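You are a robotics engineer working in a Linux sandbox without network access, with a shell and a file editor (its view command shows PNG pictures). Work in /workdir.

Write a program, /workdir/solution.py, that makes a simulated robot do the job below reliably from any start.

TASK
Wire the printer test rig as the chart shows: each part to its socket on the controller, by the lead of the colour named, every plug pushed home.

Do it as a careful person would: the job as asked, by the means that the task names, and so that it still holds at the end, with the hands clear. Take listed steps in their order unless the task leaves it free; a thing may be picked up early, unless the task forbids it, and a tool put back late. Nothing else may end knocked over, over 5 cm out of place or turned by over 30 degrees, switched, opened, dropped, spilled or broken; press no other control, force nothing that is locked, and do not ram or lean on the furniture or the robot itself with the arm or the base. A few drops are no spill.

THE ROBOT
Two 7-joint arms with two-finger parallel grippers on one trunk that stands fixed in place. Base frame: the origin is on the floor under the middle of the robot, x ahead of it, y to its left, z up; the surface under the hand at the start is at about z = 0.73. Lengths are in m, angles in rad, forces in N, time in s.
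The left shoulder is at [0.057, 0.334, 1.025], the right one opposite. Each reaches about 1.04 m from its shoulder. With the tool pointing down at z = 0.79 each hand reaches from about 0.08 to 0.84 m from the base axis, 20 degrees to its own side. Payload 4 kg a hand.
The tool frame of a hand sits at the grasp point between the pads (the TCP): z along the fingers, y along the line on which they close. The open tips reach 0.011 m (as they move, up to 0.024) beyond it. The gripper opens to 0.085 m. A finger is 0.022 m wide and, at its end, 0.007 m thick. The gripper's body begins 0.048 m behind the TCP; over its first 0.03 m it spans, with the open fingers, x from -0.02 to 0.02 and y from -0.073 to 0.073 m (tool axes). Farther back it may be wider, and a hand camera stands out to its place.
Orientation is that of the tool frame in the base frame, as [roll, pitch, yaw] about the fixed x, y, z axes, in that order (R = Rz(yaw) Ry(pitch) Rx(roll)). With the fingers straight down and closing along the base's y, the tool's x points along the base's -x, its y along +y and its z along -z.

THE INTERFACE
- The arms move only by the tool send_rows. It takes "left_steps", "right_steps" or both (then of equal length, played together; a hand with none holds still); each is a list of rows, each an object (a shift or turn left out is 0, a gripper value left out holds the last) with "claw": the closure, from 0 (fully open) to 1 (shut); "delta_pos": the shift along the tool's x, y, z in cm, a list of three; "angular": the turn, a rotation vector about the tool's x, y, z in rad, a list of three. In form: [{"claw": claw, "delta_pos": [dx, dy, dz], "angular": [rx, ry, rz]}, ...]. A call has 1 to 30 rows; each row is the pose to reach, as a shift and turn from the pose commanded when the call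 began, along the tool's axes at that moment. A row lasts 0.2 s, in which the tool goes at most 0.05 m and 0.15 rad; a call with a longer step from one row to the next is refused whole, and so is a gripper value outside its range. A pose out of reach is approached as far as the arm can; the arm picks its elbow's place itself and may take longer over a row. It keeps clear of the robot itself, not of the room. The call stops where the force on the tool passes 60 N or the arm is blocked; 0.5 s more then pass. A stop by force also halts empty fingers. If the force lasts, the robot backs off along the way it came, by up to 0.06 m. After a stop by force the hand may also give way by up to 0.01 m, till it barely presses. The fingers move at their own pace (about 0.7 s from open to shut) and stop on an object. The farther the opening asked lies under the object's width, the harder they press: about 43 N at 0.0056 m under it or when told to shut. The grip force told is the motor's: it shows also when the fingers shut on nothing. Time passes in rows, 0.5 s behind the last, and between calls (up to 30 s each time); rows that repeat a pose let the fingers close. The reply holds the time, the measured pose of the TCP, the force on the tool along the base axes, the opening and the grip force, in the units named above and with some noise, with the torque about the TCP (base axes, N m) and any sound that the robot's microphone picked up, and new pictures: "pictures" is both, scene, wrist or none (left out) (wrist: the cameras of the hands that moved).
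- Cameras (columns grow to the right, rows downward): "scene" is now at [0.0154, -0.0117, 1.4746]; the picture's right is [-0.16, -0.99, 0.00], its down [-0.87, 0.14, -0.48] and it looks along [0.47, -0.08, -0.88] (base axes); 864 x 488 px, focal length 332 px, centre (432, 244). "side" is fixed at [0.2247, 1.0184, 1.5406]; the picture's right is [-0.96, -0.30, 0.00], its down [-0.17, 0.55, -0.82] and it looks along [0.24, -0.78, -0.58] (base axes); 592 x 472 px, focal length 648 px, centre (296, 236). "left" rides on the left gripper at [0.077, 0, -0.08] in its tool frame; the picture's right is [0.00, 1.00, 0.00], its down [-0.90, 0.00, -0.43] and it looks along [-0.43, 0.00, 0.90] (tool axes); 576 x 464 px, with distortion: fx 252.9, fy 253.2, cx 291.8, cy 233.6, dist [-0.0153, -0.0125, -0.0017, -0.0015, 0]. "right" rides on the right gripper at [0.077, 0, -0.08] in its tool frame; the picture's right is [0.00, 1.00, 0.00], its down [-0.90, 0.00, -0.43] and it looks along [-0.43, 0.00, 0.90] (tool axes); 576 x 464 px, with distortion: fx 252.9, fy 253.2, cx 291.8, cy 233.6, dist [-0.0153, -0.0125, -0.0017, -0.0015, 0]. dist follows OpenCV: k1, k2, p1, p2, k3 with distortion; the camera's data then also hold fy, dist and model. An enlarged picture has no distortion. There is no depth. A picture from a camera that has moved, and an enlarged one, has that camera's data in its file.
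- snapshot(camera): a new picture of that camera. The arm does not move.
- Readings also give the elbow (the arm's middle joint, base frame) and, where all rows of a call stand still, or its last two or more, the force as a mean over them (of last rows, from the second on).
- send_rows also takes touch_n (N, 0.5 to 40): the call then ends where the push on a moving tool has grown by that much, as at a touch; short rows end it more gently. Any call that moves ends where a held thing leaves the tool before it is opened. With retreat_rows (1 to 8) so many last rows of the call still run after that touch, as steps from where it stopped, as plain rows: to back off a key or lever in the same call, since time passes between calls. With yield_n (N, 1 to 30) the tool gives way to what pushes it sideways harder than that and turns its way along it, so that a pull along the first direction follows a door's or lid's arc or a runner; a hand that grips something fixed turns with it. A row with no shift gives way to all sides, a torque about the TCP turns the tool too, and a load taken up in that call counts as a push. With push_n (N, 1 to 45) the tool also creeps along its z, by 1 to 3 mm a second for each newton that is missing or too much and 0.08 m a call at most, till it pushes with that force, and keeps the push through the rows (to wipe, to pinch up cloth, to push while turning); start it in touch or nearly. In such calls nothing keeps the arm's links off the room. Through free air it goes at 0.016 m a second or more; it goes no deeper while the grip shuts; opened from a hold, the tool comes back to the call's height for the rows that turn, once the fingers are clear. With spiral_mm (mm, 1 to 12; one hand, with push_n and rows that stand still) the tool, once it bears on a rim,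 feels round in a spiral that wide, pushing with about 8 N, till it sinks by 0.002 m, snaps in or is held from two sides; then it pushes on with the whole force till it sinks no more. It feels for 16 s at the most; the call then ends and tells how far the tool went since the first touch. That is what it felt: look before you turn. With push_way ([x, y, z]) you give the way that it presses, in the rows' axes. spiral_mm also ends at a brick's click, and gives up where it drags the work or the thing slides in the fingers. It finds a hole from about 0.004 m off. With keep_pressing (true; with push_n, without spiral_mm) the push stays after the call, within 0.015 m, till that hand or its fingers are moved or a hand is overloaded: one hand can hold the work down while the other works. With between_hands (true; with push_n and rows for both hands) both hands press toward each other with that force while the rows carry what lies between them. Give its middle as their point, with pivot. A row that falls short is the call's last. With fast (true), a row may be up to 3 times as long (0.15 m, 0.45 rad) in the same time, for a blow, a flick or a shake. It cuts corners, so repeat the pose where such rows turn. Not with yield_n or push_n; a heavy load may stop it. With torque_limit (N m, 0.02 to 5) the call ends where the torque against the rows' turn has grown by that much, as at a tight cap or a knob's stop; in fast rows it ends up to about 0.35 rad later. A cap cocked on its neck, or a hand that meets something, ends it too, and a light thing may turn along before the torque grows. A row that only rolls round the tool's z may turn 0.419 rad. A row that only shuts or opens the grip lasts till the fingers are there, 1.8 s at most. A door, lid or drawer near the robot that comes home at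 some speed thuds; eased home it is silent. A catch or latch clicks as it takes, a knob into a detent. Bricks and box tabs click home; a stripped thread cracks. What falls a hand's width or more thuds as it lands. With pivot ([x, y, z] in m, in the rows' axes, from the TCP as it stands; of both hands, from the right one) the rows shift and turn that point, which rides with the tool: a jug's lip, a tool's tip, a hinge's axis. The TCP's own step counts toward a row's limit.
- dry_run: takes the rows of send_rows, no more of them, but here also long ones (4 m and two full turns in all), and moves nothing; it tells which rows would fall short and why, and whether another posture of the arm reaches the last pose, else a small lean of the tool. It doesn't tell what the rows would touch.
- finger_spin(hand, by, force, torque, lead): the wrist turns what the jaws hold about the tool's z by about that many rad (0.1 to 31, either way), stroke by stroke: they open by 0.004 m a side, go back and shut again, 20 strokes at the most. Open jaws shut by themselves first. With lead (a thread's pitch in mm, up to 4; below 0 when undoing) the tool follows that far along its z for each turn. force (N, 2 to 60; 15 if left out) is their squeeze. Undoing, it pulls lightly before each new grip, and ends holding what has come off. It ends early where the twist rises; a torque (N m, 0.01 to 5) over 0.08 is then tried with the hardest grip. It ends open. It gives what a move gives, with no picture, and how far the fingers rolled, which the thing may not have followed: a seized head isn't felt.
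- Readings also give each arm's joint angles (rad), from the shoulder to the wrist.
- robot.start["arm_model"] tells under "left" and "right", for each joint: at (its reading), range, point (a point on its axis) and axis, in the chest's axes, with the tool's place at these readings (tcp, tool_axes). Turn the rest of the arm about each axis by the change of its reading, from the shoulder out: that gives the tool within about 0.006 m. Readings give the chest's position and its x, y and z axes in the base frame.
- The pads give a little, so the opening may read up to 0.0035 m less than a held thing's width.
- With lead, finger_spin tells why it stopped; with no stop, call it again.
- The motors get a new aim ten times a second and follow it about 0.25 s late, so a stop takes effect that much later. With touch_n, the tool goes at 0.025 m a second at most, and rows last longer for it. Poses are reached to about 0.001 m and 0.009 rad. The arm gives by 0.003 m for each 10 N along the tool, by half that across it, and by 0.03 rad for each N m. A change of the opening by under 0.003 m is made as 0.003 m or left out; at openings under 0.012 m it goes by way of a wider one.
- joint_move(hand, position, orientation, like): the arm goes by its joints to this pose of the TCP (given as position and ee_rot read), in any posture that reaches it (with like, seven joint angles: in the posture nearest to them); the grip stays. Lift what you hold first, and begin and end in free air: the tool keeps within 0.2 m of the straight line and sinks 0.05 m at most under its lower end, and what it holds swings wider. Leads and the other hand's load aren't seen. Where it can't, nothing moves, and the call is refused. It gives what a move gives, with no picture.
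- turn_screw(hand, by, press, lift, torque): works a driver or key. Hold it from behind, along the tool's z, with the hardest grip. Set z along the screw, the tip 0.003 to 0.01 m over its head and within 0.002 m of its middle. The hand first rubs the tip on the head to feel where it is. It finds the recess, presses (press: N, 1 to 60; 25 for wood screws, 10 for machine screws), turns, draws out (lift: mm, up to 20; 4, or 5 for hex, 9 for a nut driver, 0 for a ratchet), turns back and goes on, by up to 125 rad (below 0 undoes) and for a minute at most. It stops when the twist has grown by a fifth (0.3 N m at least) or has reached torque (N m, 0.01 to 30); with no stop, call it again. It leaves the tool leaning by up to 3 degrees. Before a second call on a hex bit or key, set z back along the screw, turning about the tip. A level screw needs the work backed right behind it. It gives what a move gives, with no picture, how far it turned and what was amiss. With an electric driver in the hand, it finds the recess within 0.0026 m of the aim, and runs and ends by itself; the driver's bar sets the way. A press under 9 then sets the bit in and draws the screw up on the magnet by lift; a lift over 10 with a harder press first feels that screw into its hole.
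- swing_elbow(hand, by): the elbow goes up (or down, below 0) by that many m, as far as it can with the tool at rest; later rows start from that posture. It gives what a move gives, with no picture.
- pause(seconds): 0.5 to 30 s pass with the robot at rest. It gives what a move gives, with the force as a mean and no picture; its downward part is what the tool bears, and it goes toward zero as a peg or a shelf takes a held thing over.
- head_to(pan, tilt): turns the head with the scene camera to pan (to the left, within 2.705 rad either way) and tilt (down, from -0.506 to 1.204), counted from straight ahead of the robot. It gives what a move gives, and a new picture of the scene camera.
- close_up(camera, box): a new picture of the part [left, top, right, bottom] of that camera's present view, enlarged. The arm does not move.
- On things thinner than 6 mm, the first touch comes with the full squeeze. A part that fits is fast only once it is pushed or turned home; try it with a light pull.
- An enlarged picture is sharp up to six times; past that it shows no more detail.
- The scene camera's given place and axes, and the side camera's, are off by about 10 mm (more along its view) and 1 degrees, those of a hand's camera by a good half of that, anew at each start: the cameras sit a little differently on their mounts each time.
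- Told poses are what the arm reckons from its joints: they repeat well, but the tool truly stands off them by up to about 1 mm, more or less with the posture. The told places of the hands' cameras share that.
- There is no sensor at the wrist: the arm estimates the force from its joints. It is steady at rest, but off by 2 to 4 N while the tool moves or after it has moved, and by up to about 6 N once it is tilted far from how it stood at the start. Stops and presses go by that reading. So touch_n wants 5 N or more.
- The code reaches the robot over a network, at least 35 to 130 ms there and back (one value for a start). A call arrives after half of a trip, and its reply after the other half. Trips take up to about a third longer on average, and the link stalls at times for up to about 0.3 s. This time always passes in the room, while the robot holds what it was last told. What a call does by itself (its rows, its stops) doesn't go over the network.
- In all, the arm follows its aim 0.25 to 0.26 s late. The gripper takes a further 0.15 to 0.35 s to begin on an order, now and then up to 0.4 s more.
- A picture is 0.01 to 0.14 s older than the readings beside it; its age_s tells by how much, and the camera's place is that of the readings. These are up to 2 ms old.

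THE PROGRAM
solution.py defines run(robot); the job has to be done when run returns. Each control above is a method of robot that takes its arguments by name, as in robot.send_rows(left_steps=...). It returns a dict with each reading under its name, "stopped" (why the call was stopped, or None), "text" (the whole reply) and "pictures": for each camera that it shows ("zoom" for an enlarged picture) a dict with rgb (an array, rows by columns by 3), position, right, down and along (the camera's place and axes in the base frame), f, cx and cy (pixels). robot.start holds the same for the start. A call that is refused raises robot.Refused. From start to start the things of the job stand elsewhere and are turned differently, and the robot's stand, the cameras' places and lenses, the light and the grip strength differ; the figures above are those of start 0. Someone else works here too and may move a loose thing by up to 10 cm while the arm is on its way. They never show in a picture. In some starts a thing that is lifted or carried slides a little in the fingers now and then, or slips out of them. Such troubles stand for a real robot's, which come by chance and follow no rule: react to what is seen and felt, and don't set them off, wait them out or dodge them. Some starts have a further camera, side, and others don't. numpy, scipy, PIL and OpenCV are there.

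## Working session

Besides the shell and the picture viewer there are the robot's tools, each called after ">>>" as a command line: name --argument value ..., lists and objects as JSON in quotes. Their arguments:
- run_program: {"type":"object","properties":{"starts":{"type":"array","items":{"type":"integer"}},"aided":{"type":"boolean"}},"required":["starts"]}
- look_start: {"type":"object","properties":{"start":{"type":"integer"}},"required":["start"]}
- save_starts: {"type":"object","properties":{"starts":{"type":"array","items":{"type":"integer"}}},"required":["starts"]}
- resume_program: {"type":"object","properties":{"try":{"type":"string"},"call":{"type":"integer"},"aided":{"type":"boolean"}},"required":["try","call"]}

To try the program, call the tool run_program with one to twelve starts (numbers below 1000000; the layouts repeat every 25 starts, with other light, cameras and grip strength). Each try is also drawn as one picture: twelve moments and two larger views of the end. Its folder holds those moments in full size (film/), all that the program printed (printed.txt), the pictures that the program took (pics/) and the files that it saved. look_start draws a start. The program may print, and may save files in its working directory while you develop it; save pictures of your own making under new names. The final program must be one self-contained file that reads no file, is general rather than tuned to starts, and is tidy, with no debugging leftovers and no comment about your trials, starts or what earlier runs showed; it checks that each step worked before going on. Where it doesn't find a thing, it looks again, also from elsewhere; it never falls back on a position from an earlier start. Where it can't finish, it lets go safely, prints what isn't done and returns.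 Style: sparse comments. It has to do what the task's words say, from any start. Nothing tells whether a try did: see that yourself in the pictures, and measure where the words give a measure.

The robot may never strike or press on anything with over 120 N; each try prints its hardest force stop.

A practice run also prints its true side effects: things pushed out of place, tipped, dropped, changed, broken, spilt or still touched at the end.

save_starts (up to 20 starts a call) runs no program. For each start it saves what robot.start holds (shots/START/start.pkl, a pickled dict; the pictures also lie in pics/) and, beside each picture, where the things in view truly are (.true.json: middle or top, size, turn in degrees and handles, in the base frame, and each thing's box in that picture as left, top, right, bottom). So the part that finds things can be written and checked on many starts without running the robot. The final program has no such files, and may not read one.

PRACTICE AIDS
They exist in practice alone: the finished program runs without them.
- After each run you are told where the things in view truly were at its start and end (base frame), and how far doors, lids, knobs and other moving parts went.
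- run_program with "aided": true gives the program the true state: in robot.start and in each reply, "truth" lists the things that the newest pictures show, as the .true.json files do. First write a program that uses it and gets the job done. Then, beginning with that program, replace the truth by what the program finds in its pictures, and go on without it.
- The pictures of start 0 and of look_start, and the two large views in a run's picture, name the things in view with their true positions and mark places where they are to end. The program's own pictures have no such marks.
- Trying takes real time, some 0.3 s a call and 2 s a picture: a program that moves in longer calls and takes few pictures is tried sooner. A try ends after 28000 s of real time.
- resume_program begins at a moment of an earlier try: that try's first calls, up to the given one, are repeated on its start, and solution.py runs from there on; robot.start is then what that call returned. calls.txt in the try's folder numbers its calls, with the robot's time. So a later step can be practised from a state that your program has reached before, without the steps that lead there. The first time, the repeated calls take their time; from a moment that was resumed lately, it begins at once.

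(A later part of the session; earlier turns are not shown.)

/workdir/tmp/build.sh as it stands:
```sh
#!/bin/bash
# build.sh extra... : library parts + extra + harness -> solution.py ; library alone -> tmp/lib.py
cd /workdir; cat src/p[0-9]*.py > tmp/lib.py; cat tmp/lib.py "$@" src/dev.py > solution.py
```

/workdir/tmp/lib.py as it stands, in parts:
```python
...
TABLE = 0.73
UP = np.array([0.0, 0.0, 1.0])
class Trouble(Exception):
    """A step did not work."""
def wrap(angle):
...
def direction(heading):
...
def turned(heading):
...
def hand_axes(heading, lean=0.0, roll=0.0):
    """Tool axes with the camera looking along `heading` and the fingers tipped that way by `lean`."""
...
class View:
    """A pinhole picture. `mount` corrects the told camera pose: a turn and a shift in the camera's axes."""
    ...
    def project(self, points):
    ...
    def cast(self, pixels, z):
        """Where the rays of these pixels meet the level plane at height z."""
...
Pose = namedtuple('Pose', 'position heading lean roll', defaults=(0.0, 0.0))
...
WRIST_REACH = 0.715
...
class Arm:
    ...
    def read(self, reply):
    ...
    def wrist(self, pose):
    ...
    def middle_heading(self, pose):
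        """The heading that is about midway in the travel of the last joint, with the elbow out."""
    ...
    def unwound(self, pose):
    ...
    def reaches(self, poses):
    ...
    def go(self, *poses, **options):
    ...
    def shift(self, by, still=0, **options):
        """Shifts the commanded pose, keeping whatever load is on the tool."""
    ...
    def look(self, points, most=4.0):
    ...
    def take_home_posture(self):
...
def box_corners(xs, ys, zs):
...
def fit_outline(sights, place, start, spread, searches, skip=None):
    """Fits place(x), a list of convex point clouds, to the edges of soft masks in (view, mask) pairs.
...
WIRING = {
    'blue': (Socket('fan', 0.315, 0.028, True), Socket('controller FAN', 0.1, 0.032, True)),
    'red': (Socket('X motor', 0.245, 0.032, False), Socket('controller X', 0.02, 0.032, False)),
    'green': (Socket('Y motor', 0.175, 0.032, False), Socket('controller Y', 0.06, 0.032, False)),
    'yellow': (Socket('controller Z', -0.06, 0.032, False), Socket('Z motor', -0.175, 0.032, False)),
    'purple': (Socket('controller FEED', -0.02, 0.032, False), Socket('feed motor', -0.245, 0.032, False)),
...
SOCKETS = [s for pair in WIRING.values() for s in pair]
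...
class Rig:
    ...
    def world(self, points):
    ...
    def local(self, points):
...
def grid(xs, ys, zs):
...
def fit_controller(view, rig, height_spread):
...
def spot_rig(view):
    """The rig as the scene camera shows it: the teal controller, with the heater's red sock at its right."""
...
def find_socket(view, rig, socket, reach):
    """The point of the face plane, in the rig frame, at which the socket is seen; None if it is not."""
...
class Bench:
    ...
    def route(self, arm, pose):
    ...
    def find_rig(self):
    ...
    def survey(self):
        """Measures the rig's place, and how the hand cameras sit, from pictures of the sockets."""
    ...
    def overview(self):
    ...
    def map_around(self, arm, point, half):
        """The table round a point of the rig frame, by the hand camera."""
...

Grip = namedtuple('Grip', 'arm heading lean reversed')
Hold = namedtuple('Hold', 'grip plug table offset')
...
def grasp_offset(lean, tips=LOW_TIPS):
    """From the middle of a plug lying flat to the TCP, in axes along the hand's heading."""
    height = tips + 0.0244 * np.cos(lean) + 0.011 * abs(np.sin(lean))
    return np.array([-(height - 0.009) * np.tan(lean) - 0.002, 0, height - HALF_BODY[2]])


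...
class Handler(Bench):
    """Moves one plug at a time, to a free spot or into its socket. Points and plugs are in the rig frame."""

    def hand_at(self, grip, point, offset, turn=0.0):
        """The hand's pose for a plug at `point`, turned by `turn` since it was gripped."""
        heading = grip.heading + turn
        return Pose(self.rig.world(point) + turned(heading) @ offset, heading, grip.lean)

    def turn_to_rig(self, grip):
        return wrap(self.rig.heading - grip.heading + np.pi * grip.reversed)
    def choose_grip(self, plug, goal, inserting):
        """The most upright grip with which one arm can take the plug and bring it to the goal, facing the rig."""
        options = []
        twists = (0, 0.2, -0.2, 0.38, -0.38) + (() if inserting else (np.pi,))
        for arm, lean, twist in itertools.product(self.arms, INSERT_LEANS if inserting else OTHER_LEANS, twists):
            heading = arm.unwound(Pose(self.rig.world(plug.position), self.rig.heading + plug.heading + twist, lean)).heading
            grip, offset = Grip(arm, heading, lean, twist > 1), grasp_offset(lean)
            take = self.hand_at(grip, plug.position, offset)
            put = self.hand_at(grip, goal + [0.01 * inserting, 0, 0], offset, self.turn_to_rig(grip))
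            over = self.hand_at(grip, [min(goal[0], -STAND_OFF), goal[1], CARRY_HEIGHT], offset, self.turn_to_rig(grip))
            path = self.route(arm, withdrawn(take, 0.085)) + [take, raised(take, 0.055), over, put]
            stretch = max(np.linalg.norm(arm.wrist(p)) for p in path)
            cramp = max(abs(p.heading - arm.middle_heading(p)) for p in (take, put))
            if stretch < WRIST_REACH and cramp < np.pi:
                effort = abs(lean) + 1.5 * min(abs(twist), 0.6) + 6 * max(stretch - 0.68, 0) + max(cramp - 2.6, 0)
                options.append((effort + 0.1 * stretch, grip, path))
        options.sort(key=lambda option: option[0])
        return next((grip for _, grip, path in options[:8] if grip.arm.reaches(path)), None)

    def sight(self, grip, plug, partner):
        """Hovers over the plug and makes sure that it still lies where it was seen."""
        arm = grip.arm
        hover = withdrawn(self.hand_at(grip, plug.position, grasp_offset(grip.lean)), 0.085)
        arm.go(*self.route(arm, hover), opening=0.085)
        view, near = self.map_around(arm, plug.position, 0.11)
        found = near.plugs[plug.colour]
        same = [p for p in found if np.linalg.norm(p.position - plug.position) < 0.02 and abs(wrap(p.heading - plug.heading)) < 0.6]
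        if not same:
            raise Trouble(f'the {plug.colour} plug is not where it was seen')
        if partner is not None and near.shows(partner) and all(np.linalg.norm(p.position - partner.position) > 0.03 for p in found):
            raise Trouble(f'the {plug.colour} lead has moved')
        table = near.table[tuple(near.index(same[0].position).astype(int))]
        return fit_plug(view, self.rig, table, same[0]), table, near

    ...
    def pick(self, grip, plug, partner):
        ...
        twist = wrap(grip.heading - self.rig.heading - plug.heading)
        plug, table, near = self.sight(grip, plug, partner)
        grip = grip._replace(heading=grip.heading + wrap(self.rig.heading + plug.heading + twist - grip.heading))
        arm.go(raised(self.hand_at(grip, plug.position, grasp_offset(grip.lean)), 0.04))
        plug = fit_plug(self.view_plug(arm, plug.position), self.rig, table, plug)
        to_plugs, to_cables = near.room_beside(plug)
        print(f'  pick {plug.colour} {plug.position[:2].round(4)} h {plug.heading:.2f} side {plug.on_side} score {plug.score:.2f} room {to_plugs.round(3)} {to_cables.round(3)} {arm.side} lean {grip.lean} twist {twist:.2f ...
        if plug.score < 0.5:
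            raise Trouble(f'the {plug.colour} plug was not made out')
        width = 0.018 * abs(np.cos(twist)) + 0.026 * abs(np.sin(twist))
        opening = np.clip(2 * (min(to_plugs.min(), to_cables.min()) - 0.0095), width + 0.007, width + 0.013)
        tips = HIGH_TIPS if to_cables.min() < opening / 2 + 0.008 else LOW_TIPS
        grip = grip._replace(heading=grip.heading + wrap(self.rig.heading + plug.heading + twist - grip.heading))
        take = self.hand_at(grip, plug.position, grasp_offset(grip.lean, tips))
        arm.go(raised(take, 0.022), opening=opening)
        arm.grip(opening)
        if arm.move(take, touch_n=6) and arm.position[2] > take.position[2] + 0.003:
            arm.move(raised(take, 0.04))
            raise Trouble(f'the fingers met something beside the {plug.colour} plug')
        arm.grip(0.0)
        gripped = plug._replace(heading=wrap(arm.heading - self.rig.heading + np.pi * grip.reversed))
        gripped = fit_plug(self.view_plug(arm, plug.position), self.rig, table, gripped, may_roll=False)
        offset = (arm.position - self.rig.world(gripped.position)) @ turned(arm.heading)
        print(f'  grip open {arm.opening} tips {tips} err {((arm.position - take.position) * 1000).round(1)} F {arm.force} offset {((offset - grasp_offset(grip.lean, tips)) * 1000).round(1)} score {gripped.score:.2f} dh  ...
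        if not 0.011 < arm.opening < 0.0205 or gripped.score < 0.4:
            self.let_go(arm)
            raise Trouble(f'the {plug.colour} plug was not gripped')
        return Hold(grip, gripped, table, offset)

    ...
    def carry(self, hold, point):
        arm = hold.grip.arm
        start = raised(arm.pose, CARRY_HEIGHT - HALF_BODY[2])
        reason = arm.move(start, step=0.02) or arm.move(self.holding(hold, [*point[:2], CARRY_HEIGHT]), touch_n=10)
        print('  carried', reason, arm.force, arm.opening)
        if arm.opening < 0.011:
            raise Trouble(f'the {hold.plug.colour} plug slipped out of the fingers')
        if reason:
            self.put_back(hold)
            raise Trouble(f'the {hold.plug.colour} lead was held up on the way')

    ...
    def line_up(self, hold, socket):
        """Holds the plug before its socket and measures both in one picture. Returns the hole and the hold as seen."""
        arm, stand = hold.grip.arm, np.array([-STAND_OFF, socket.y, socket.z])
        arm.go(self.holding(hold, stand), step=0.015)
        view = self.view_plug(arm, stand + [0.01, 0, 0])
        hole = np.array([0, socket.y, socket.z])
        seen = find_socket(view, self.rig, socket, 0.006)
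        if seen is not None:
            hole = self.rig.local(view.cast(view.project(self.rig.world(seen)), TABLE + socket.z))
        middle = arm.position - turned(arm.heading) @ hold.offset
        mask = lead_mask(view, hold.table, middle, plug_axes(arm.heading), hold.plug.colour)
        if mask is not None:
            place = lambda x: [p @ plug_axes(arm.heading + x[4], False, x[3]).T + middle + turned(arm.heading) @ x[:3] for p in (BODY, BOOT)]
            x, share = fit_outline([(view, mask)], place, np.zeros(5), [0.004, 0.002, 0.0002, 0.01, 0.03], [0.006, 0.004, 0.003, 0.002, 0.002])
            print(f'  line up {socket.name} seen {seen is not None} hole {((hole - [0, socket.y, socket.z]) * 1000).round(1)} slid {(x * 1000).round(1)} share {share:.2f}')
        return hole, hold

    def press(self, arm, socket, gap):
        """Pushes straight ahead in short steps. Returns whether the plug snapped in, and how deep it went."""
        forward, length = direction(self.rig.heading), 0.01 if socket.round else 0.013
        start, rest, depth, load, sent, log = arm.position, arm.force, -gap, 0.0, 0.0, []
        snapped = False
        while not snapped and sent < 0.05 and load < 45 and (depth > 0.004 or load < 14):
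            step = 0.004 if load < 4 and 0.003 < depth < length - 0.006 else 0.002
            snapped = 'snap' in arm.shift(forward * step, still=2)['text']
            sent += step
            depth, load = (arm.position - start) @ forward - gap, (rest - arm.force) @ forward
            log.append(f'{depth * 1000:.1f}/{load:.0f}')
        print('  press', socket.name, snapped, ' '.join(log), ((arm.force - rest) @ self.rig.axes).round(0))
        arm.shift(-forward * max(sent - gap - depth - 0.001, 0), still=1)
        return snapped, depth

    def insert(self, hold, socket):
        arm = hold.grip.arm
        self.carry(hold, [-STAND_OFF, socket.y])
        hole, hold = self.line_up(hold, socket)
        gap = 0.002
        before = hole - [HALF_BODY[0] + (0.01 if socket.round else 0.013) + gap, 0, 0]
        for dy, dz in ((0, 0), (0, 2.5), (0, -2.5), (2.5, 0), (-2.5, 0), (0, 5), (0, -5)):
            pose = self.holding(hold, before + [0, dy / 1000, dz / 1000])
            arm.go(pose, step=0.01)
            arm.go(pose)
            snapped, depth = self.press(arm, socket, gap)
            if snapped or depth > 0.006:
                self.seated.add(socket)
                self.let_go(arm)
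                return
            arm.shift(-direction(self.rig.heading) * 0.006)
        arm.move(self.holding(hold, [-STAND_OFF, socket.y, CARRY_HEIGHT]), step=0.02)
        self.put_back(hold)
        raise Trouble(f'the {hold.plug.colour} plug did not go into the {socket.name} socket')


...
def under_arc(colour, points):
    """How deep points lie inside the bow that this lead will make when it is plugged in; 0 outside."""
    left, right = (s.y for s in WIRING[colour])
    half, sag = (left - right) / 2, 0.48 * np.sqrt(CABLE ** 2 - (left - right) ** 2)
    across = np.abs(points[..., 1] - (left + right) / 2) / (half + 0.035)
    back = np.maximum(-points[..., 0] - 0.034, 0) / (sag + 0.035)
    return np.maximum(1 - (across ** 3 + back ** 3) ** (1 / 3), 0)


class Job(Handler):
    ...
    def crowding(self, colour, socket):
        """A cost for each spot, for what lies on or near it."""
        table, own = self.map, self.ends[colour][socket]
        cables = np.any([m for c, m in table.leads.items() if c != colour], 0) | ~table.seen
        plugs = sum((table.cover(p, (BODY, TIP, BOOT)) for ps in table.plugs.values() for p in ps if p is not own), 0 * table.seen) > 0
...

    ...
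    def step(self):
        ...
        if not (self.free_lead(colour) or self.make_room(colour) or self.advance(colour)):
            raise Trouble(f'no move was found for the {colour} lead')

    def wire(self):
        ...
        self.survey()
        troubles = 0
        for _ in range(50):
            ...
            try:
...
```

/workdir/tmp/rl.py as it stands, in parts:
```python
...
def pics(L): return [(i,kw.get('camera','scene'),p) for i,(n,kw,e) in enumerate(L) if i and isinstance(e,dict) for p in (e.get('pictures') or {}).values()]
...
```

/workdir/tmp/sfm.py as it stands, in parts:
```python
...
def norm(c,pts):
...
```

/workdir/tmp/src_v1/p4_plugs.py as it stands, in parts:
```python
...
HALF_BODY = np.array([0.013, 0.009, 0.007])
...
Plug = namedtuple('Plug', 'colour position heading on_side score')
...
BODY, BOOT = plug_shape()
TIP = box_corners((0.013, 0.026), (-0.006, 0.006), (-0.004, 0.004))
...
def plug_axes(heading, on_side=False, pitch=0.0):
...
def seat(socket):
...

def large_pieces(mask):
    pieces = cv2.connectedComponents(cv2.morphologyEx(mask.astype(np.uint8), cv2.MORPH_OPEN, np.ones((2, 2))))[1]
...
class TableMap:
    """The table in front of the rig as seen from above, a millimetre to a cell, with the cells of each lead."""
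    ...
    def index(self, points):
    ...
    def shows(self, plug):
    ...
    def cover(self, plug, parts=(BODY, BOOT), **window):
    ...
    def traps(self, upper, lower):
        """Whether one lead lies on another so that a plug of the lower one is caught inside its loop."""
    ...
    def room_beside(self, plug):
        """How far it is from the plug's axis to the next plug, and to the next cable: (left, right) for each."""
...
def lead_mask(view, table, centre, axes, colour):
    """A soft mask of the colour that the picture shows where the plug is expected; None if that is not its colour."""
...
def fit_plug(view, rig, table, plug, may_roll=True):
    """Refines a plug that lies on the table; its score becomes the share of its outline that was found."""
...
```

```bash
cd /workdir && cat > src/p6_hand.py <<'EOF'


# ---------------------------------------------------------------- handling plugs

Grip = namedtuple('Grip', 'arm heading lean reversed')
Hold = namedtuple('Hold', 'grip plug table offset partner')

SPAN = 0.25
CARRY_HEIGHT = 0.062
STAND_OFF = 0.04
FINGER_REACH = 0.0244
LOW_TIPS, HIGH_TIPS = 0.002, 0.0055
INSERT_LEANS = (0.0, 0.1, 0.2, 0.3, 0.4, 0.5)
OTHER_LEANS = (0.0, 0.15, -0.15, 0.3, -0.3, -0.45, 0.45)


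def grasp_offset(lean, tips=LOW_TIPS):
    """From the middle of a plug lying flat to the TCP, in axes along the hand's heading."""
    height = tips + FINGER_REACH * np.cos(lean) + 0.011 * abs(np.sin(lean))
    return np.array([-(height - 0.009) * np.tan(lean) - 0.002, 0, height - HALF_BODY[2]])


def raised(pose, by):
    return pose._replace(position=pose.position + by * UP)


def withdrawn(pose, by):
    return pose._replace(position=pose.position - by * hand_axes(*pose[1:])[:, 2])


def span(points, partner):
    """How far apart the cable's ends are with a plug at these points, facing the rig."""
    return np.linalg.norm((points - partner.position + 0.021 * (direction(partner.heading) - direction(0)))[..., :2], axis=-1)


def is_seated(plug):
    return plug.position[2] > 0.02


class Handler(Bench):
    """Moves one plug at a time, to a free spot or into its socket. Points and plugs are in the rig frame."""

    def hand_at(self, grip, point, offset, turn=0.0):
        """The hand's pose for a plug at `point`, turned by `turn` since it was gripped."""
        heading = grip.heading + turn
        return Pose(self.rig.world(point) + turned(heading) @ offset, heading, grip.lean)

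    def turn_to_rig(self, grip):
        return wrap(self.rig.heading - grip.heading + np.pi * grip.reversed)

    def flight(self, grip, offset, plug, partner, goal):
        """The way to above the goal: high, so that the cable hangs clear, but not so as to tauten it or roll its other plug."""
        poses, turn = [], self.turn_to_rig(grip)
        for share in np.linspace(0, 1, 6):
            point = plug.position + share * (np.asarray(goal) - plug.position)
            point[0] = min(point[0], -0.075) if 0 < share else point[0]
            apart = span(point, partner)
            height = min(np.sqrt(max(SPAN ** 2 - apart ** 2, 0)), 0.18 if is_seated(partner) else min(apart, 0.13))
            choices = [self.hand_at(grip, [*point[:2], z], offset, share * turn) for z in np.linspace(max(height, CARRY_HEIGHT), CARRY_HEIGHT, 8)]
            poses.append(next((p for p in choices if np.linalg.norm(grip.arm.wrist(p)) < WRIST_REACH - 0.01), choices[-1]))
        return poses + [self.hand_at(grip, [min(goal[0], -STAND_OFF), goal[1], CARRY_HEIGHT], offset, turn)]

    def choose_grip(self, plug, partner, goal, inserting):
        """The most upright grip with which one arm can take the plug and bring it to the goal, facing the rig."""
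        options = []
        twists = (0, 0.2, -0.2, 0.38, -0.38) + (() if inserting else (np.pi,))
        for arm, lean, twist in itertools.product(self.arms, INSERT_LEANS if inserting else OTHER_LEANS, twists):
            heading = arm.unwound(Pose(self.rig.world(plug.position), self.rig.heading + plug.heading + twist, lean)).heading
            grip, offset = Grip(arm, heading, lean, twist > 1), grasp_offset(lean)
            take = self.hand_at(grip, plug.position, offset)
            put = self.hand_at(grip, goal + [0.01 * inserting, 0, 0], offset, self.turn_to_rig(grip))
            stretch = max(np.linalg.norm(arm.wrist(p)) for p in (withdrawn(take, 0.085), take, raised(put, 0.03), put))
            cramp = max(abs(p.heading - arm.middle_heading(p)) for p in (take, put))
            if stretch < WRIST_REACH and cramp < np.pi:
                effort = abs(lean) + 1.5 * min(abs(twist), 0.6) + 6 * max(stretch - 0.68, 0) + max(cramp - 2.6, 0)
                options.append((effort + 0.1 * stretch, grip, take, put))
        for _, grip, take, put in sorted(options, key=lambda option: option[0])[:8]:
            way = self.flight(grip, grasp_offset(grip.lean), plug, partner, goal)
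            if grip.arm.reaches(self.route(grip.arm, withdrawn(take, 0.085)) + [take, *way, put]):
                return grip
        return None

    def sight(self, grip, plug, partner):
        """Hovers over the plug and makes sure that it still lies where it was seen."""
        arm = grip.arm
        hover = withdrawn(self.hand_at(grip, plug.position, grasp_offset(grip.lean)), 0.085)
        arm.go(*self.route(arm, hover), opening=0.085)
        view, near = self.map_around(arm, plug.position, 0.11)
        found = near.plugs[plug.colour]
        same = [p for p in found if np.linalg.norm(p.position - plug.position) < 0.02 and abs(wrap(p.heading - plug.heading)) < 0.6]
        if not same:
            raise Trouble(f'the {plug.colour} plug is not where it was seen')
        if not is_seated(partner) and near.shows(partner) and all(np.linalg.norm(p.position - partner.position) > 0.03 for p in found):
            raise Trouble(f'the {plug.colour} lead has moved')
        table = near.table[tuple(near.index(same[0].position).astype(int))]
        return fit_plug(view, self.rig, table, same[0]), table, near

    def view_plug(self, arm, point):
        return arm.look(self.rig.world(point + box_corners((-0.032, 0.032), (-0.03, 0.03), [0])))

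    def pick(self, grip, plug, partner):
        arm = grip.arm
        twist = wrap(grip.heading - self.rig.heading - plug.heading)
        plug, table, near = self.sight(grip, plug, partner)
        grip = grip._replace(heading=grip.heading + wrap(self.rig.heading + plug.heading + twist - grip.heading))
        arm.go(raised(self.hand_at(grip, plug.position, grasp_offset(grip.lean)), 0.04))
        plug = fit_plug(self.view_plug(arm, plug.position), self.rig, table, plug)
        to_plugs, to_cables = near.room_beside(plug)
        print(f'  pick {plug.colour} {plug.position[:2].round(3)} h {plug.heading:.2f} side {plug.on_side} score {plug.score:.2f} room {to_plugs.round(3)} {to_cables.round(3)} {arm.side} lean {grip.lean} twist {twist:.2f}')
        if plug.score < 0.5:
            raise Trouble(f'the {plug.colour} plug was not made out')
        width = 0.018 * abs(np.cos(twist)) + 0.026 * abs(np.sin(twist))
        opening = np.clip(2 * (min(to_plugs.min(), to_cables.min()) - 0.0095), width + 0.007, width + 0.013)
        tips = HIGH_TIPS if to_cables.min() < opening / 2 + 0.008 else LOW_TIPS
        grip = grip._replace(heading=grip.heading + wrap(self.rig.heading + plug.heading + twist - grip.heading))
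        take = self.hand_at(grip, plug.position, grasp_offset(grip.lean, tips))
        arm.go(raised(take, 0.022), opening=opening)
        arm.grip(opening)
        if arm.move(take, touch_n=6) and arm.position[2] > take.position[2] + 0.003:
            arm.move(raised(take, 0.04))
            raise Trouble(f'the fingers met something beside the {plug.colour} plug')
        arm.grip(0.0)
        gripped = plug._replace(heading=wrap(arm.heading - self.rig.heading + np.pi * grip.reversed), on_side=arm.opening < 0.016)
        gripped = fit_plug(self.view_plug(arm, plug.position), self.rig, table, gripped, may_roll=False)
        offset = (arm.position - self.rig.world(gripped.position)) @ turned(arm.heading)
        print(f'  grip open {arm.opening} tips {tips} err {((arm.position - take.position) * 1000).round(1)} F {arm.force} offset {((offset - grasp_offset(grip.lean, tips)) * 1000).round(1)} score {gripped.score:.2f} dh {wrap(gripped.heading + self.rig.heading - arm.heading):.3f}')
        if not 0.011 < arm.opening < 0.0205 or gripped.score < 0.4:
            self.let_go(arm)
            raise Trouble(f'the {plug.colour} plug was not gripped')
        return Hold(grip, gripped, table, offset, partner)

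    def let_go(self, arm):
        arm.grip(0.028)
        arm.move(raised(arm.pose, 0.05))

    def holding(self, hold, point):
        return self.hand_at(hold.grip, point, hold.offset, self.turn_to_rig(hold.grip))

    def check_hold(self, hold):
        if hold.grip.arm.opening < 0.011:
            raise Trouble(f'the {hold.plug.colour} plug slipped out of the fingers')

    def carry(self, hold, goal):
        arm = hold.grip.arm
        reason = arm.move(*self.flight(hold.grip, hold.offset, hold.plug, hold.partner, goal), touch_n=10)
        print('  carried', reason, arm.force, arm.opening)
        self.check_hold(hold)
        if reason:
            self.put_back(hold)
            raise Trouble(f'the {hold.plug.colour} lead was held up on the way')

    def put_back(self, hold):
        arm = hold.grip.arm
        here = self.rig.local(arm.position)
        way = self.flight(hold.grip, hold.offset, hold.plug, hold.partner, here)[:-1]
        way = [p._replace(position=np.r_[p.position[:2], min(p.position[2], arm.position[2] + 0.06)]) for p in way[::-1]]
        arm.move(*way, step=0.02)
        self.set_down(arm, self.hand_at(hold.grip, hold.plug.position, hold.offset))

    def set_down(self, arm, pose):
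        arm.move(raised(pose, 0.015), step=0.02)
        arm.move(raised(pose, 0.0007), touch_n=5)
        self.let_go(arm)

    def lay(self, hold, spot):
        self.carry(hold, spot)
        self.set_down(hold.grip.arm, self.holding(hold, [*spot[:2], hold.plug.position[2]]))

    def line_up(self, hold, socket):
        """Holds the plug before its socket and measures both in one picture. Returns the hole and the hold as seen."""
        arm, stand = hold.grip.arm, np.array([-STAND_OFF, socket.y, socket.z])
        arm.move(self.holding(hold, stand), step=0.015)
        self.check_hold(hold)
        view = self.view_plug(arm, stand + [0.01, 0, 0])
        hole = np.array([0, socket.y, socket.z])
        seen = find_socket(view, self.rig, socket, 0.006)
        if seen is not None:
            hole = self.rig.local(view.cast(view.project(self.rig.world(seen)), TABLE + socket.z))
        middle = arm.position - turned(arm.heading) @ hold.offset
        mask = lead_mask(view, hold.table, middle, plug_axes(arm.heading), hold.plug.colour)
        if mask is not None:
            place = lambda x: [p @ plug_axes(arm.heading + x[4], hold.plug.on_side, x[3]).T + middle + turned(arm.heading) @ x[:3] for p in (BODY, BOOT)]
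            x, share = fit_outline([(view, mask)], place, np.zeros(5), [0.004, 0.002, 0.0002, 0.01, 0.03], [0.006, 0.004, 0.003, 0.002, 0.002])
            print(f'  line up {socket.name} seen {seen is not None} hole {((hole - [0, socket.y, socket.z]) * 1000).round(1)} slid {(x * 1000).round(1)} share {share:.2f}')
        return hole, hold

    def press(self, arm, socket, gap):
        """Pushes straight ahead in short steps, easing side loads. Returns whether it snapped in, and how deep it went."""
        forward, length = direction(self.rig.heading), tip_length(socket)
        start, rest, depth, load, sent, log = arm.position, arm.force, -gap, 0.0, 0.0, []
        snapped, eased = False, np.zeros(3)
        while not snapped and sent < 0.05 and load < 45 and (depth > 0.004 or load < 14):
            step = 0.004 if load < 4 and 0.003 < depth < length - 0.006 else 0.002
            side = (arm.force - rest + load * forward) @ self.rig.axes
            ease = np.clip(eased + 0.0001 * (side - np.clip(side, -2, 2)), -0.0025, 0.0025) - eased
            snapped = 'snap' in arm.shift(forward * step + self.rig.axes @ ease, still=2)['text']
            sent, eased = sent + step, eased + ease
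            depth, load = (arm.position - start) @ forward - gap, (rest - arm.force) @ forward
            log.append(f'{depth * 1000:.1f}/{load:.0f}')
        print('  press', socket.name, snapped, ' '.join(log), ((arm.force - rest) @ self.rig.axes).round(0), (eased * 1000).round(1))
        arm.shift(-forward * max(sent - gap - depth - 0.001, 0) - self.rig.axes @ eased, still=1)
        return snapped, depth

    def insert(self, hold, socket):
        arm = hold.grip.arm
        self.carry(hold, seat(socket))
        hole, hold = self.line_up(hold, socket)
        gap = 0.002
        before = hole - [HALF_BODY[0] + tip_length(socket) + gap, 0, 0]
        for dy, dz in ((0, 0), (0, 2.5), (0, -2.5), (2.5, 0), (-2.5, 0), (0, 5), (0, -5)):
            pose = self.holding(hold, before + [0, dy / 1000, dz / 1000])
            arm.move(pose, step=0.01)
            arm.move(pose)
            self.check_hold(hold)
            snapped, depth = self.press(arm, socket, gap)
            if snapped or depth > 0.006:
                self.seated.add(socket)
                self.let_go(arm)
                self.view_plug(arm, seat(socket))
                return
            arm.shift(-direction(self.rig.heading) * 0.006)
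        arm.move(self.holding(hold, [-STAND_OFF, socket.y, CARRY_HEIGHT]), step=0.02)
        self.put_back(hold)
        raise Trouble(f'the {hold.plug.colour} plug did not go into the {socket.name} socket')
EOF
cat > src/p7_plan.py <<'EOF'


# ---------------------------------------------------------------- the job

CABLE = 0.31
SPOTS = grid(np.arange(-0.24, -0.069, 0.01), np.arange(-0.44, 0.441, 0.01), [HALF_BODY[2]])


def under_arc(colour, points):
    """How deep points lie inside the bow that this lead will make when it is plugged in; 0 outside."""
    left, right = (s.y for s in WIRING[colour])
    half, sag = (left - right) / 2, 0.48 * np.sqrt(CABLE ** 2 - (left - right) ** 2)
    across = np.abs(points[..., 1] - (left + right) / 2) / (half + 0.035)
    back = np.maximum(-points[..., 0] - 0.034, 0) / (sag + 0.035)
    return np.maximum(1 - (across ** 3 + back ** 3) ** (1 / 3), 0)


class Job(Handler):
    def __init__(self, robot):
        super().__init__(robot)
        self.map, self.loose, self.order, self.current = None, {}, (), None

    def free_sockets(self, colour):
        return [s for s in WIRING[colour] if s not in self.seated]

    def loose_plugs(self, colour):
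        """The lead's loose plugs, from its left to its right."""
        plugs = self.map.plugs[colour][:len(self.free_sockets(colour))]
        left = np.cross(UP, sum(direction(p.heading) for p in plugs) + direction(0))
        return sorted(plugs, key=lambda p: -p.position @ left)

    def partner(self, plug):
        others = [p for p in self.loose[plug.colour] if p is not plug]
        others += [Plug(plug.colour, seat(s), 0.0, False, 1.0) for s in WIRING[plug.colour] if s in self.seated]
        return others[0] if others else plug

    def socket_for(self, plug):
        return self.free_sockets(plug.colour)[0 if plug is self.loose[plug.colour][0] else -1]

    def move(self, plug, goal, socket=None):
        """Puts the plug into the socket, or lays it at the goal. Returns False if no arm can."""
        grip = self.choose_grip(plug, self.partner(plug), goal, socket is not None)
        if grip is None:
            return False
        print(f'{plug.colour}: from {plug.position[:2].round(3)} to {socket.name if socket else goal[:2].round(3)} call {self.robot.n} order {"".join(c[0] for c in self.order)}')
        hold = self.pick(grip, plug, self.partner(plug))
        if socket:
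            self.insert(hold, socket)
        else:
            self.lay(hold, goal)
        return True

    def allowed(self, plug, points, most=SPAN, least=0.04):
        """Where this plug may go without tautening its cable or crossing it."""
        partner = self.partner(plug)
        if is_seated(partner):
            side, least = np.sign(plug.position[1] - partner.position[1]), -0.03
        else:
            side = 1 if plug is self.loose[plug.colour][0] else -1
        return (span(points, partner) < most) & (side * (points[..., 1] - partner.position[1]) > least)

    def crowding(self, plug):
        """A cost for each spot, for what lies on or near it."""
        table = self.map
        cables = np.any([m for c, m in table.leads.items() if c != plug.colour], 0) | ~table.seen
        plugs = sum((table.cover(p, (BODY, TIP, BOOT)) for ps in table.plugs.values() for p in ps if p is not plug), 0 * table.seen) > 0
        at, cost = tuple(np.moveaxis(np.round(table.index(SPOTS)).astype(int), -1, 0)), 0
        for cells, back, ahead, side, price in ((cables, 28, 28, 26, 1), (cables, 60, 36, 34, 0.03), (plugs, 45, 36, 34, 1), (plugs, 90, 45, 48, 0.04)):
            hit = cv2.dilate(cells.astype(np.uint8), np.ones((back + ahead + 1, 2 * side + 1)), anchor=(side, back))
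            cost = cost + price * hit[at]
        return cost

    def walk(self, colour, cost_of, urgent=()):
        """Lays one plug of the lead where `cost_of(plug, points)` falls the most. Returns whether it did."""
        options = []
        for plug in self.loose[colour]:
            now = cost_of(plug, plug.position) + 0.15 * any(plug is p for p in urgent)
            cost = cost_of(plug, SPOTS) + self.crowding(plug) + 0.1 * np.linalg.norm(SPOTS - plug.position, axis=-1)
            cost[~self.allowed(plug, SPOTS)] = np.inf
            for _ in range(8):
                spot = SPOTS.reshape(-1, 3)[cost.argmin()]
                options.append((cost.min() - now, plug, spot))
                cost[np.linalg.norm(SPOTS - spot, axis=-1) < 0.025] = np.inf
        options.sort(key=lambda option: option[0])
        return any(self.move(plug, spot) for change, plug, spot in options if change < -0.01)

    def way_left(self, plug, points):
        """How far the plug would be at these points from being ready for its socket."""
        socket, handy = self.socket_for(plug), np.zeros(np.shape(points)[:-1], bool)
        for arm, lean in itertools.product(self.arms, INSERT_LEANS[:4]):
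            reach = lambda p: np.linalg.norm(arm.wrist(Pose(self.rig.world(p) + 0.07 * UP, self.rig.heading, lean)), axis=-1)
            handy |= np.maximum(reach(points), reach(seat(socket))) < WRIST_REACH - 0.005
        return np.abs(points[..., 1] - socket.y) + 0.25 * np.abs(points[..., 0] + 0.09) + 0.06 * ~handy

    def choose_order(self):
        """The order of the leads in which the fewest plugs are covered, or passed over, by an earlier lead."""
        covered, clash = {}, {}
        for first, then in itertools.permutations(self.loose, 2):
            covered[first, then] = np.array([under_arc(first, p.position) > 0.05 for p in self.loose[then]], bool)
            ys = [p.position[1] for p in self.loose[first]] + [s.y for s in WIRING[first]]
            passed = sum(min(ys) < p.position[1] < max(ys) for p in self.loose[then])
            clash[first, then] = passed * (0.5 if np.ptp(ys) > 2 * SPAN else 0.1) + 2.5 * self.map.traps(then, first)

        def cost(order):
            parked = sum(np.any([covered[c, then] for c in order[:n]], 0).sum() for n, then in enumerate(order))
            begun = sum(n * (c == self.current or len(self.free_sockets(c)) == 1) for n, c in enumerate(order))
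            return parked + sum(clash[pair] for pair in itertools.combinations(order, 2)) + 100 * begun

        return min(itertools.permutations(self.loose), key=cost)

    def free_lead(self, colour):
        """Moves aside a loose lead that lies on this one."""
        ys = self.map.cells[self.map.leads[colour]][:, 1]
        for upper in self.loose:
            if upper != colour and self.map.traps(upper, colour):
                side = np.sign(self.map.cells[self.map.leads[upper]][:, 1].mean() - ys.mean())
                if self.walk(upper, lambda _, points: 3 * np.maximum(np.max(side * ys) + 0.05 - side * points[..., 1], 0)):
                    return True
        return False

    def make_room(self, colour):
        """Moves a plug away from where this lead will lie, and out of the way of the other leads due before its own."""
        for n, other in enumerate(self.order[1:], 1):
            if any(under_arc(colour, p.position) > 0.05 for p in self.loose[other]):
                def cost(plug, points):
                    inside = np.max([under_arc(c, points) for c in self.order[:n]], 0)
                    return 0.2 * (under_arc(colour, points) > 0) + 0.1 * (inside > 0) + 0.6 * inside + 0.2 * np.abs(points[..., 1] - plug.position[1])

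                if self.free_lead(other) or self.walk(other, cost):
                    return True
        return False

    def advance(self, colour):
        self.current = colour
        ready = [(plug, socket) for plug, socket in itertools.product(self.loose[colour], self.free_sockets(colour))
                 if is_seated(self.partner(plug)) or self.allowed(plug, seat(socket), SPAN + 0.03, 0.0)]
        ready.sort(key=lambda pair: abs(pair[0].position[1] - pair[1].y) + 0.1 * (pair[1] != self.socket_for(pair[0])))
        if any(self.move(plug, seat(socket), socket) for plug, socket in ready):
            return True
        return self.walk(colour, self.way_left, [plug for plug, _ in ready])

    def step(self):
        self.map = self.overview()
        self.loose = {colour: self.loose_plugs(colour) for colour in WIRING if self.free_sockets(colour)}
        print('ends', {c: [(*p.position[:2].round(3).tolist(), round(float(p.heading), 1)) for p in e] for c, e in self.loose.items()})
        self.order = self.choose_order()
        colour = self.order[0]
        if not (self.free_lead(colour) or self.make_room(colour) or self.advance(colour)):
            raise Trouble(f'no move was found for the {colour} lead')

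    def wire(self):
        for arm in self.arms:
            arm.take_home_posture()
        self.find_rig()
        self.survey()
        troubles = 0
        for _ in range(50):
            if len(self.seated) == len(SOCKETS) or troubles > 3:
                break
            try:
                self.step()
            except Trouble as trouble:
                troubles += 1
                print('TROUBLE', trouble, 'call', self.robot.n)
        self.overview()
        print('seated', len(self.seated), 'troubles', troubles, 'moves', _)


def run(robot):
    Job(robot).wire()
EOF
python3 - <<'EOF'
import re
p='/workdir/src/p4_plugs.py'; s=open(p).read()
s=s.replace('''def large_pieces(mask):''','''def tip_length(socket):
    return 0.01 if socket.round else 0.013


def large_pieces(mask):''')
open(p,'w').write(s)
EOF
tmp/build.sh; cat > tmp/t6.py <<'EOF'
import sys,time; sys.path.insert(0,'/workdir/tmp')
from rl import *; from lib import *
import lib
class R:
    class Refused(Exception): pass
    n=0
    def dry_run(s,**k): return {'text':''}
for s in range(12):
    L=load(f'7_{s}'); P=pics(L); v=View(P[1][2]); rig=spot_rig(v); rig,_=fit_controller(v,rig,0.01)
    r=R(); r.start=L[0][2]; j=Job(r); j.rig=Rig(*rig.origin[:2],rig.heading)
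    for a in j.arms: a.position=a.home.position; a.pose=a.home
    j.map=TableMap([View(P[2][2]),View(P[3][2])],rig,(-.38,0),(-.58,.58))
    j.loose={c:j.loose_plugs(c) for c in WIRING}
    t=time.time(); j.order=j.choose_order()
    print(s,round(rig.heading,1),''.join(c[0] for c in j.order),' '.join(f"{c[0]}"+','.join(f"({-p.position[0]*1000:.0f},{p.position[1]*1000:.0f})" for p in j.loose[c]) for c in j.loose), 'room',round(1000*min(j.map.room_beside(p)[0].min() for c in j.loose for p in j.loose[c])))
EOF
python3 tmp/t6.py
```

```text
0 0.0 rgbpyo b(62,-36),(64,-111) r(110,108),(125,34) g(182,363),(157,292) y(74,-293),(84,-368) p(89,-176),(98,-251) o(154,241),(155,166) room 28
1 -3.2 rgbpyo b(99,-44),(122,-116) r(140,107),(95,46) g(97,347),(142,286) y(175,-213),(151,-284) p(87,-191),(74,-265) o(71,248),(75,172) room 60
2 -3.1 rgbpyo b(136,-23),(118,-97) r(119,98),(126,22) g(139,399),(136,310) y(151,-297),(150,-374) p(102,-181),(105,-257) o(100,261),(95,199) room 32
3 3.1 rbpyog b(122,-16),(159,-85) r(94,108),(134,40) g(48,418),(84,349) y(99,-351),(126,-424) p(186,-137),(194,-214) o(130,251),(158,178) room 41
4 -0.0 rgbpyo b(63,-7),(76,-82) r(78,114),(109,45) g(121,369),(117,293) y(133,-295),(140,-370) p(71,-132),(79,-207) o(144,235),(114,166) room 39
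5 0.0 rbpyog b(82,-11),(68,-84) r(61,91),(83,29) g(72,414),(97,342) y(108,-295),(70,-359) p(143,-61),(141,-136) o(119,233),(87,165) room 28
6 0.0 rbpyog b(119,-53),(106,-135) r(112,77),(117,1) g(181,347),(213,277) y(149,-292),(185,-358) p(94,-167),(97,-241) o(136,240),(152,166) room 17
7 0.0 rbpyog b(92,-32),(99,-108) r(78,107),(82,32) g(158,365),(182,293) y(118,-328),(134,-402) p(84,-208),(130,-268) o(164,138),(196,70) room 38
8 -0.0 rbpyog b(64,-35),(72,-110) r(94,86),(104,12) g(151,386),(168,312) y(172,-281),(197,-351) p(153,-68),(151,-143) o(105,230),(77,160) room 35
9 -3.1 rgbpyo b(94,-28),(102,-104) r(133,99),(122,24) g(164,345),(163,269) y(125,-299),(112,-362) p(124,-163),(103,-234) o(105,223),(116,147) room 37
10 -3.1 rgbpyo b(92,-56),(88,-132) r(105,119),(127,46) g(175,345),(146,274) y(151,-316),(134,-390) p(93,-178),(112,-251) o(72,243),(93,170) room 33
11 -0.0 rgbpyo b(83,-33),(103,-106) r(81,116),(80,40) g(103,378),(110,302) y(120,-286),(104,-359) p(120,-148),(114,-223) o(108,223),(143,156) room 29
```

>>> run_program --starts '[5,9]'

```text
start 5: the program ran to its end; ended at 838 s after 509 calls; force stops 0; side effects: none; picture: runs/014_start5/film.png
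truly, at the start (base frame, m): blue test lead middle [0.52, -0.145, 0.733]; blue lead plug middle [0.609, -0.09, 0.737], turned -79.0 degrees; blue lead plug middle [0.623, -0.165, 0.737], turned -79.0 degrees; red test lead middle [0.523, -0.001, 0.734]; red lead plug middle [0.633, 0.012, 0.737], turned -101.0 degrees; red lead plug middle [0.61, -0.049, 0.737], turned -94.0 degrees; green test lead middle [0.514, 0.333, 0.733]; green lead plug middle [0.621, 0.336, 0.737], turned -109.0 degrees; green lead plug middle [0.596, 0.264, 0.737], turned -109.0 degrees; yellow test lead middle [0.518, -0.46, 0.733]; yellow lead plug middle [0.585, -0.376, 0.737], turned -60.0 degrees; yellow lead plug middle [0.623, -0.442, 0.737], turned -60.0 degrees; purple test lead middle [0.45, -0.182, 0.734]; purple lead plug middle [0.548, -0.139, 0.737], turned -87.0 degrees; purple lead plug middle [0.551, -0.215, 0.737], turned -88.0 degrees; orange test lead middle [0.499, 0.083, 0.733]
truly, at the end (base frame, m): blue test lead middle [0.603, 0.127, 0.754]; blue lead plug middle [0.678, 0.02, 0.762], turned -91.0 degrees; blue lead plug middle [0.677, 0.235, 0.757], turned -90.0 degrees; red test lead middle [0.599, 0.052, 0.744]; red lead plug middle [0.679, 0.164, 0.762], turned -90.0 degrees; red lead plug middle [0.679, -0.06, 0.762], turned -91.0 degrees; green test lead middle [0.594, 0.034, 0.749]; green lead plug middle [0.679, -0.02, 0.761], turned -90.0 degrees; green lead plug middle [0.68, 0.094, 0.762], turned -90.0 degrees; yellow test lead middle [0.596, -0.198, 0.748]; yellow lead plug middle [0.679, -0.255, 0.762], turned -92.0 degrees; yellow lead plug middle [0.679, -0.14, 0.762], turned -89.0 degrees; purple test lead middle [0.599, -0.212, 0.745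]; purple lead plug middle [0.679, -0.1, 0.762], turned -89.0 degrees; purple lead plug middle [0.679, -0.325, 0.762], turned -91.0 degrees; orange test lead middle [0.601, -0.289, 0.755]
seated 12 troubles 0 moves 16

start 9: the program ran to its end; ended at 1716 s after 969 calls; force stops 0; side effects: none; picture: runs/014_start9/film.png
truly, at the start (base frame, m): blue test lead middle [0.803, 0.085, 0.733]; blue lead plug middle [0.702, 0.058, 0.737], turned 84.0 degrees; blue lead plug middle [0.71, 0.134, 0.737], turned 84.0 degrees; red test lead middle [0.833, -0.017, 0.733]; red lead plug middle [0.74, -0.069, 0.737], turned 98.0 degrees; red lead plug middle [0.729, 0.006, 0.737], turned 98.0 degrees; green test lead middle [0.87, -0.275, 0.733]; green lead plug middle [0.771, -0.314, 0.737], turned 91.0 degrees; green lead plug middle [0.77, -0.238, 0.737], turned 91.0 degrees; yellow test lead middle [0.824, 0.367, 0.733]; yellow lead plug middle [0.731, 0.33, 0.737], turned 90.0 degrees; yellow lead plug middle [0.717, 0.392, 0.737], turned 91.0 degrees; purple test lead middle [0.814, 0.262, 0.733]; purple lead plug middle [0.731, 0.193, 0.737], turned 110.0 degrees; purple lead plug middle [0.709, 0.264, 0.737], turned 110.0 degrees; orange test lead middle [0.816, -0.168, 0.733]
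truly, at the end (base frame, m): blue test lead middle [0.804, 0.09, 0.733]; blue lead plug middle [0.702, 0.058, 0.737], turned 86.0 degrees; blue lead plug middle [0.71, 0.134, 0.737], turned 84.0 degrees; red test lead middle [0.822, -0.058, 0.733]; red lead plug middle [0.703, -0.068, 0.737], turned 80.0 degrees; red lead plug middle [0.747, -0.009, 0.737], turned 89.0 degrees; green test lead middle [0.87, -0.275, 0.733]; green lead plug middle [0.771, -0.314, 0.737], turned 91.0 degrees; green lead plug middle [0.77, -0.238, 0.737], turned 91.0 degrees; yellow test lead middle [0.824, 0.367, 0.733]; yellow lead plug middle [0.731, 0.33, 0.737], turned 90.0 degrees; yellow lead plug middle [0.717, 0.392, 0.737], turned 91.0 degrees; purple test lead middle [0.814, 0.262, 0.733]; purple lead plug middle [0.731, 0.193, 0.737], turned 110.0 degrees; purple lead plug middle [0.709, 0.264, 0.737], turned 110.0 degrees; orange test lead middle [0.902, -0.152, 0.733]
seated 1 troubles 0 moves 49
```

```bash
cd /workdir; cut -c1-200 runs/014_start9/out.txt | grep -E ': from|press|TROUBLE' | head -24; echo; cut -c1-220 runs/014_start5/out.txt | grep -E ': from|press|TROUBLE'; python3 -c "
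import sys; sys.path.insert(0,'tmp')
from rl import *
L=load('14_9'); print([i for i,c,p in pics(L) if c=='scene'][:30])"
```

```text
orange: from [-0.105  0.222] to [-0.19  0.2 ] call 42 order rgbpyo
orange: from [-0.128  0.146] to [-0.21  0.14] call 60 order rgbpyo
red: from [-0.133  0.099] to [-0.09  0.22] call 78 order rgbpyo
red: from [-0.092  0.22 ] to X motor call 96 order rgbpyo
  press X motor False -0.0/1 1.6/1 3.4/1 5.1/8 5.3/11 5.5/14 6.1/17 6.3/19 6.5/21 7.2/24 7.4/26 8.0/30 8.3/32 8.6/32 8.7/32 8.9/33 9.1/32 9.6/32 9.9/32 10.1/33 10.4/33 10.6/33 10.8/33 11.3/34 [-34.   
red: from [-0.113  0.06 ] to [-0.09  0.08] call 142 order rgbpyo
red: from [-0.069  0.213] to [-0.14  0.04] call 160 order rgbpyo
red: from [-0.148  0.04 ] to [-0.09  0.12] call 178 order rgbpyo
red: from [-0.097  0.12 ] to [-0.09  0.12] call 196 order rgbpyo
red: from [-0.093  0.12 ] to [-0.09  0.12] call 214 order rgbpyo
red: from [-0.093  0.12 ] to [-0.09  0.12] call 232 order rgbpyo
red: from [-0.093  0.12 ] to [-0.09  0.12] call 250 order rgbpyo
red: from [-0.093  0.12 ] to [-0.09  0.12] call 268 order rgbpyo
red: from [-0.094  0.054] to [-0.09  0.04] call 286 order rgbpyo
red: from [-0.091  0.039] to [-0.09  0.04] call 304 order rgbpyo
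red: from [-0.09   0.039] to [-0.09  0.04] call 322 order rgbpyo
red: from [-0.092  0.039] to [-0.09  0.04] call 340 order rgbpyo
red: from [-0.091  0.039] to [-0.09  0.04] call 358 order rgbpyo
red: from [-0.092  0.039] to [-0.09  0.04] call 376 order rgbpyo
red: from [-0.091  0.038] to [-0.09  0.04] call 394 order rgbpyo
red: from [-0.091  0.038] to [-0.09  0.04] call 412 order rgbpyo
red: from [-0.091  0.038] to [-0.09  0.04] call 430 order rgbpyo
red: from [-0.092  0.038] to [-0.09  0.04] call 448 order rgbpyo
red: from [-0.091  0.04 ] to [-0.09  0.04] call 466 order rgbpyo

orange: from [-0.087  0.165] to [-0.18  0.17] call 42 order rbpyog
orange: from [-0.124  0.234] to [-0.18  0.23] call 60 order rbpyog
red: from [-0.083  0.029] to controller X call 78 order rbpyog
  press controller X True 0.6/-1 2.6/-1 3.8/2 5.6/5 8.3/6 8.8/9 9.0/12 9.8/14 10.3/16 14.5/12 [-12.  -2.   1.] [ 0.  -0.3  0.4]
red: from [-0.056  0.091] to X motor call 110 order rbpyog
  press X motor True -0.4/-0 1.8/-0 2.6/2 3.3/5 4.0/7 4.9/9 7.6/9 8.0/12 8.6/14 8.7/17 9.8/19 9.9/22 13.7/19 [-19.   3.   4.] [0.  0.8 2.4]
blue: from [-0.082 -0.01 ] to controller FAN call 145 order bpyog
  press controller FAN True -0.1/1 1.7/2 2.4/5 3.2/7 4.1/10 4.4/13 5.5/15 5.7/16 6.2/19 6.9/22 7.3/25 11.5/21 [-21.   4.   4.] [0.  2.3 2.5]
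blue: from [-0.062 -0.083] to fan call 179 order bpyog
  press fan True -0.6/0 1.4/-0 2.8/1 3.9/4 5.4/8 6.5/11 8.8/10 10.3/10 [-10.   1.   3.] [0.  0.  0.1]
purple: from [-0.143  0.126] to controller FEED call 210 order pyog
  press controller FEED True -0.2/-1 1.5/1 1.6/4 4.3/3 4.6/11 4.6/13 4.8/18 4.9/21 5.0/24 5.2/28 5.7/31 15.5/16 [-16.  -2.   2.] [ 0.  -1.7  1.5]
purple: from [-0.135 -0.131] to feed motor call 245 order pyog
  press feed motor True -0.2/-0 1.8/-1 2.8/1 4.0/3 7.2/6 7.6/8 8.5/11 9.2/12 12.9/12 [-12.   1.   4.] [0.  0.1 0.4]
yellow: from [-0.107 -0.296] to Z motor call 276 order yog
  press Z motor True 0.2/0 1.8/1 3.0/3 6.7/5 7.6/8 8.2/10 10.9/9 12.5/9 [-9. -0.  1.] [ 0.   0.  -0.1]
yellow: from [-0.066 -0.338] to controller Z call 308 order yog
  press controller Z True -0.3/1 1.6/1 2.9/3 3.9/5 6.2/4 6.9/7 7.4/9 7.9/13 8.7/14 8.8/17 13.0/13 [-13.  -3.   1.] [ 0.  -0.6  0.5]
orange: from [-0.169  0.157] to [-0.11 -0.01] call 341 order og
orange: from [-0.166  0.208] to [-0.18  0.03] call 359 order og
orange: from [-0.142 -0.016] to controller HEAT call 377 order og
  press controller HEAT True -0.4/-2 1.5/0 2.3/3 3.4/6 4.1/7 5.3/9 5.8/13 6.3/16 6.8/19 7.2/22 11.1/17 [-17.  -1.   4.] [ 0.  -0.2  0.5]
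orange: from [-0.159  0.036] to heater call 410 order og
  press heater True -0.8/1 0.5/4 1.7/7 2.5/10 3.7/11 4.2/15 4.6/17 5.3/23 5.7/26 9.8/21 [-21.   3.   2.] [0.  0.  0.7]
green: from [-0.097  0.342] to Y motor call 445 order g
  press Y motor True -0.2/-0 1.9/0 3.5/0 5.4/5 8.1/5 8.7/8 9.2/10 9.8/13 12.0/14 15.0/12 [-12.   4.   2.] [0.  1.5 0.5]
green: from [-0.075  0.376] to controller Y call 477 order g
  press controller Y True -0.3/0 1.4/1 2.3/4 3.3/6 4.1/7 6.7/8 7.3/11 7.7/13 8.4/16 8.8/18 12.7/13 [-13.   0.   1.] [0.  0.2 0.6]
[5, 6, 7, 40, 41, 58, 59, 76, 77, 94, 95, 140, 141, 158, 159, 176, 177, 194, 195, 212, 213, 230, 231, 248, 249, 266, 267, 284, 285, 302]
```

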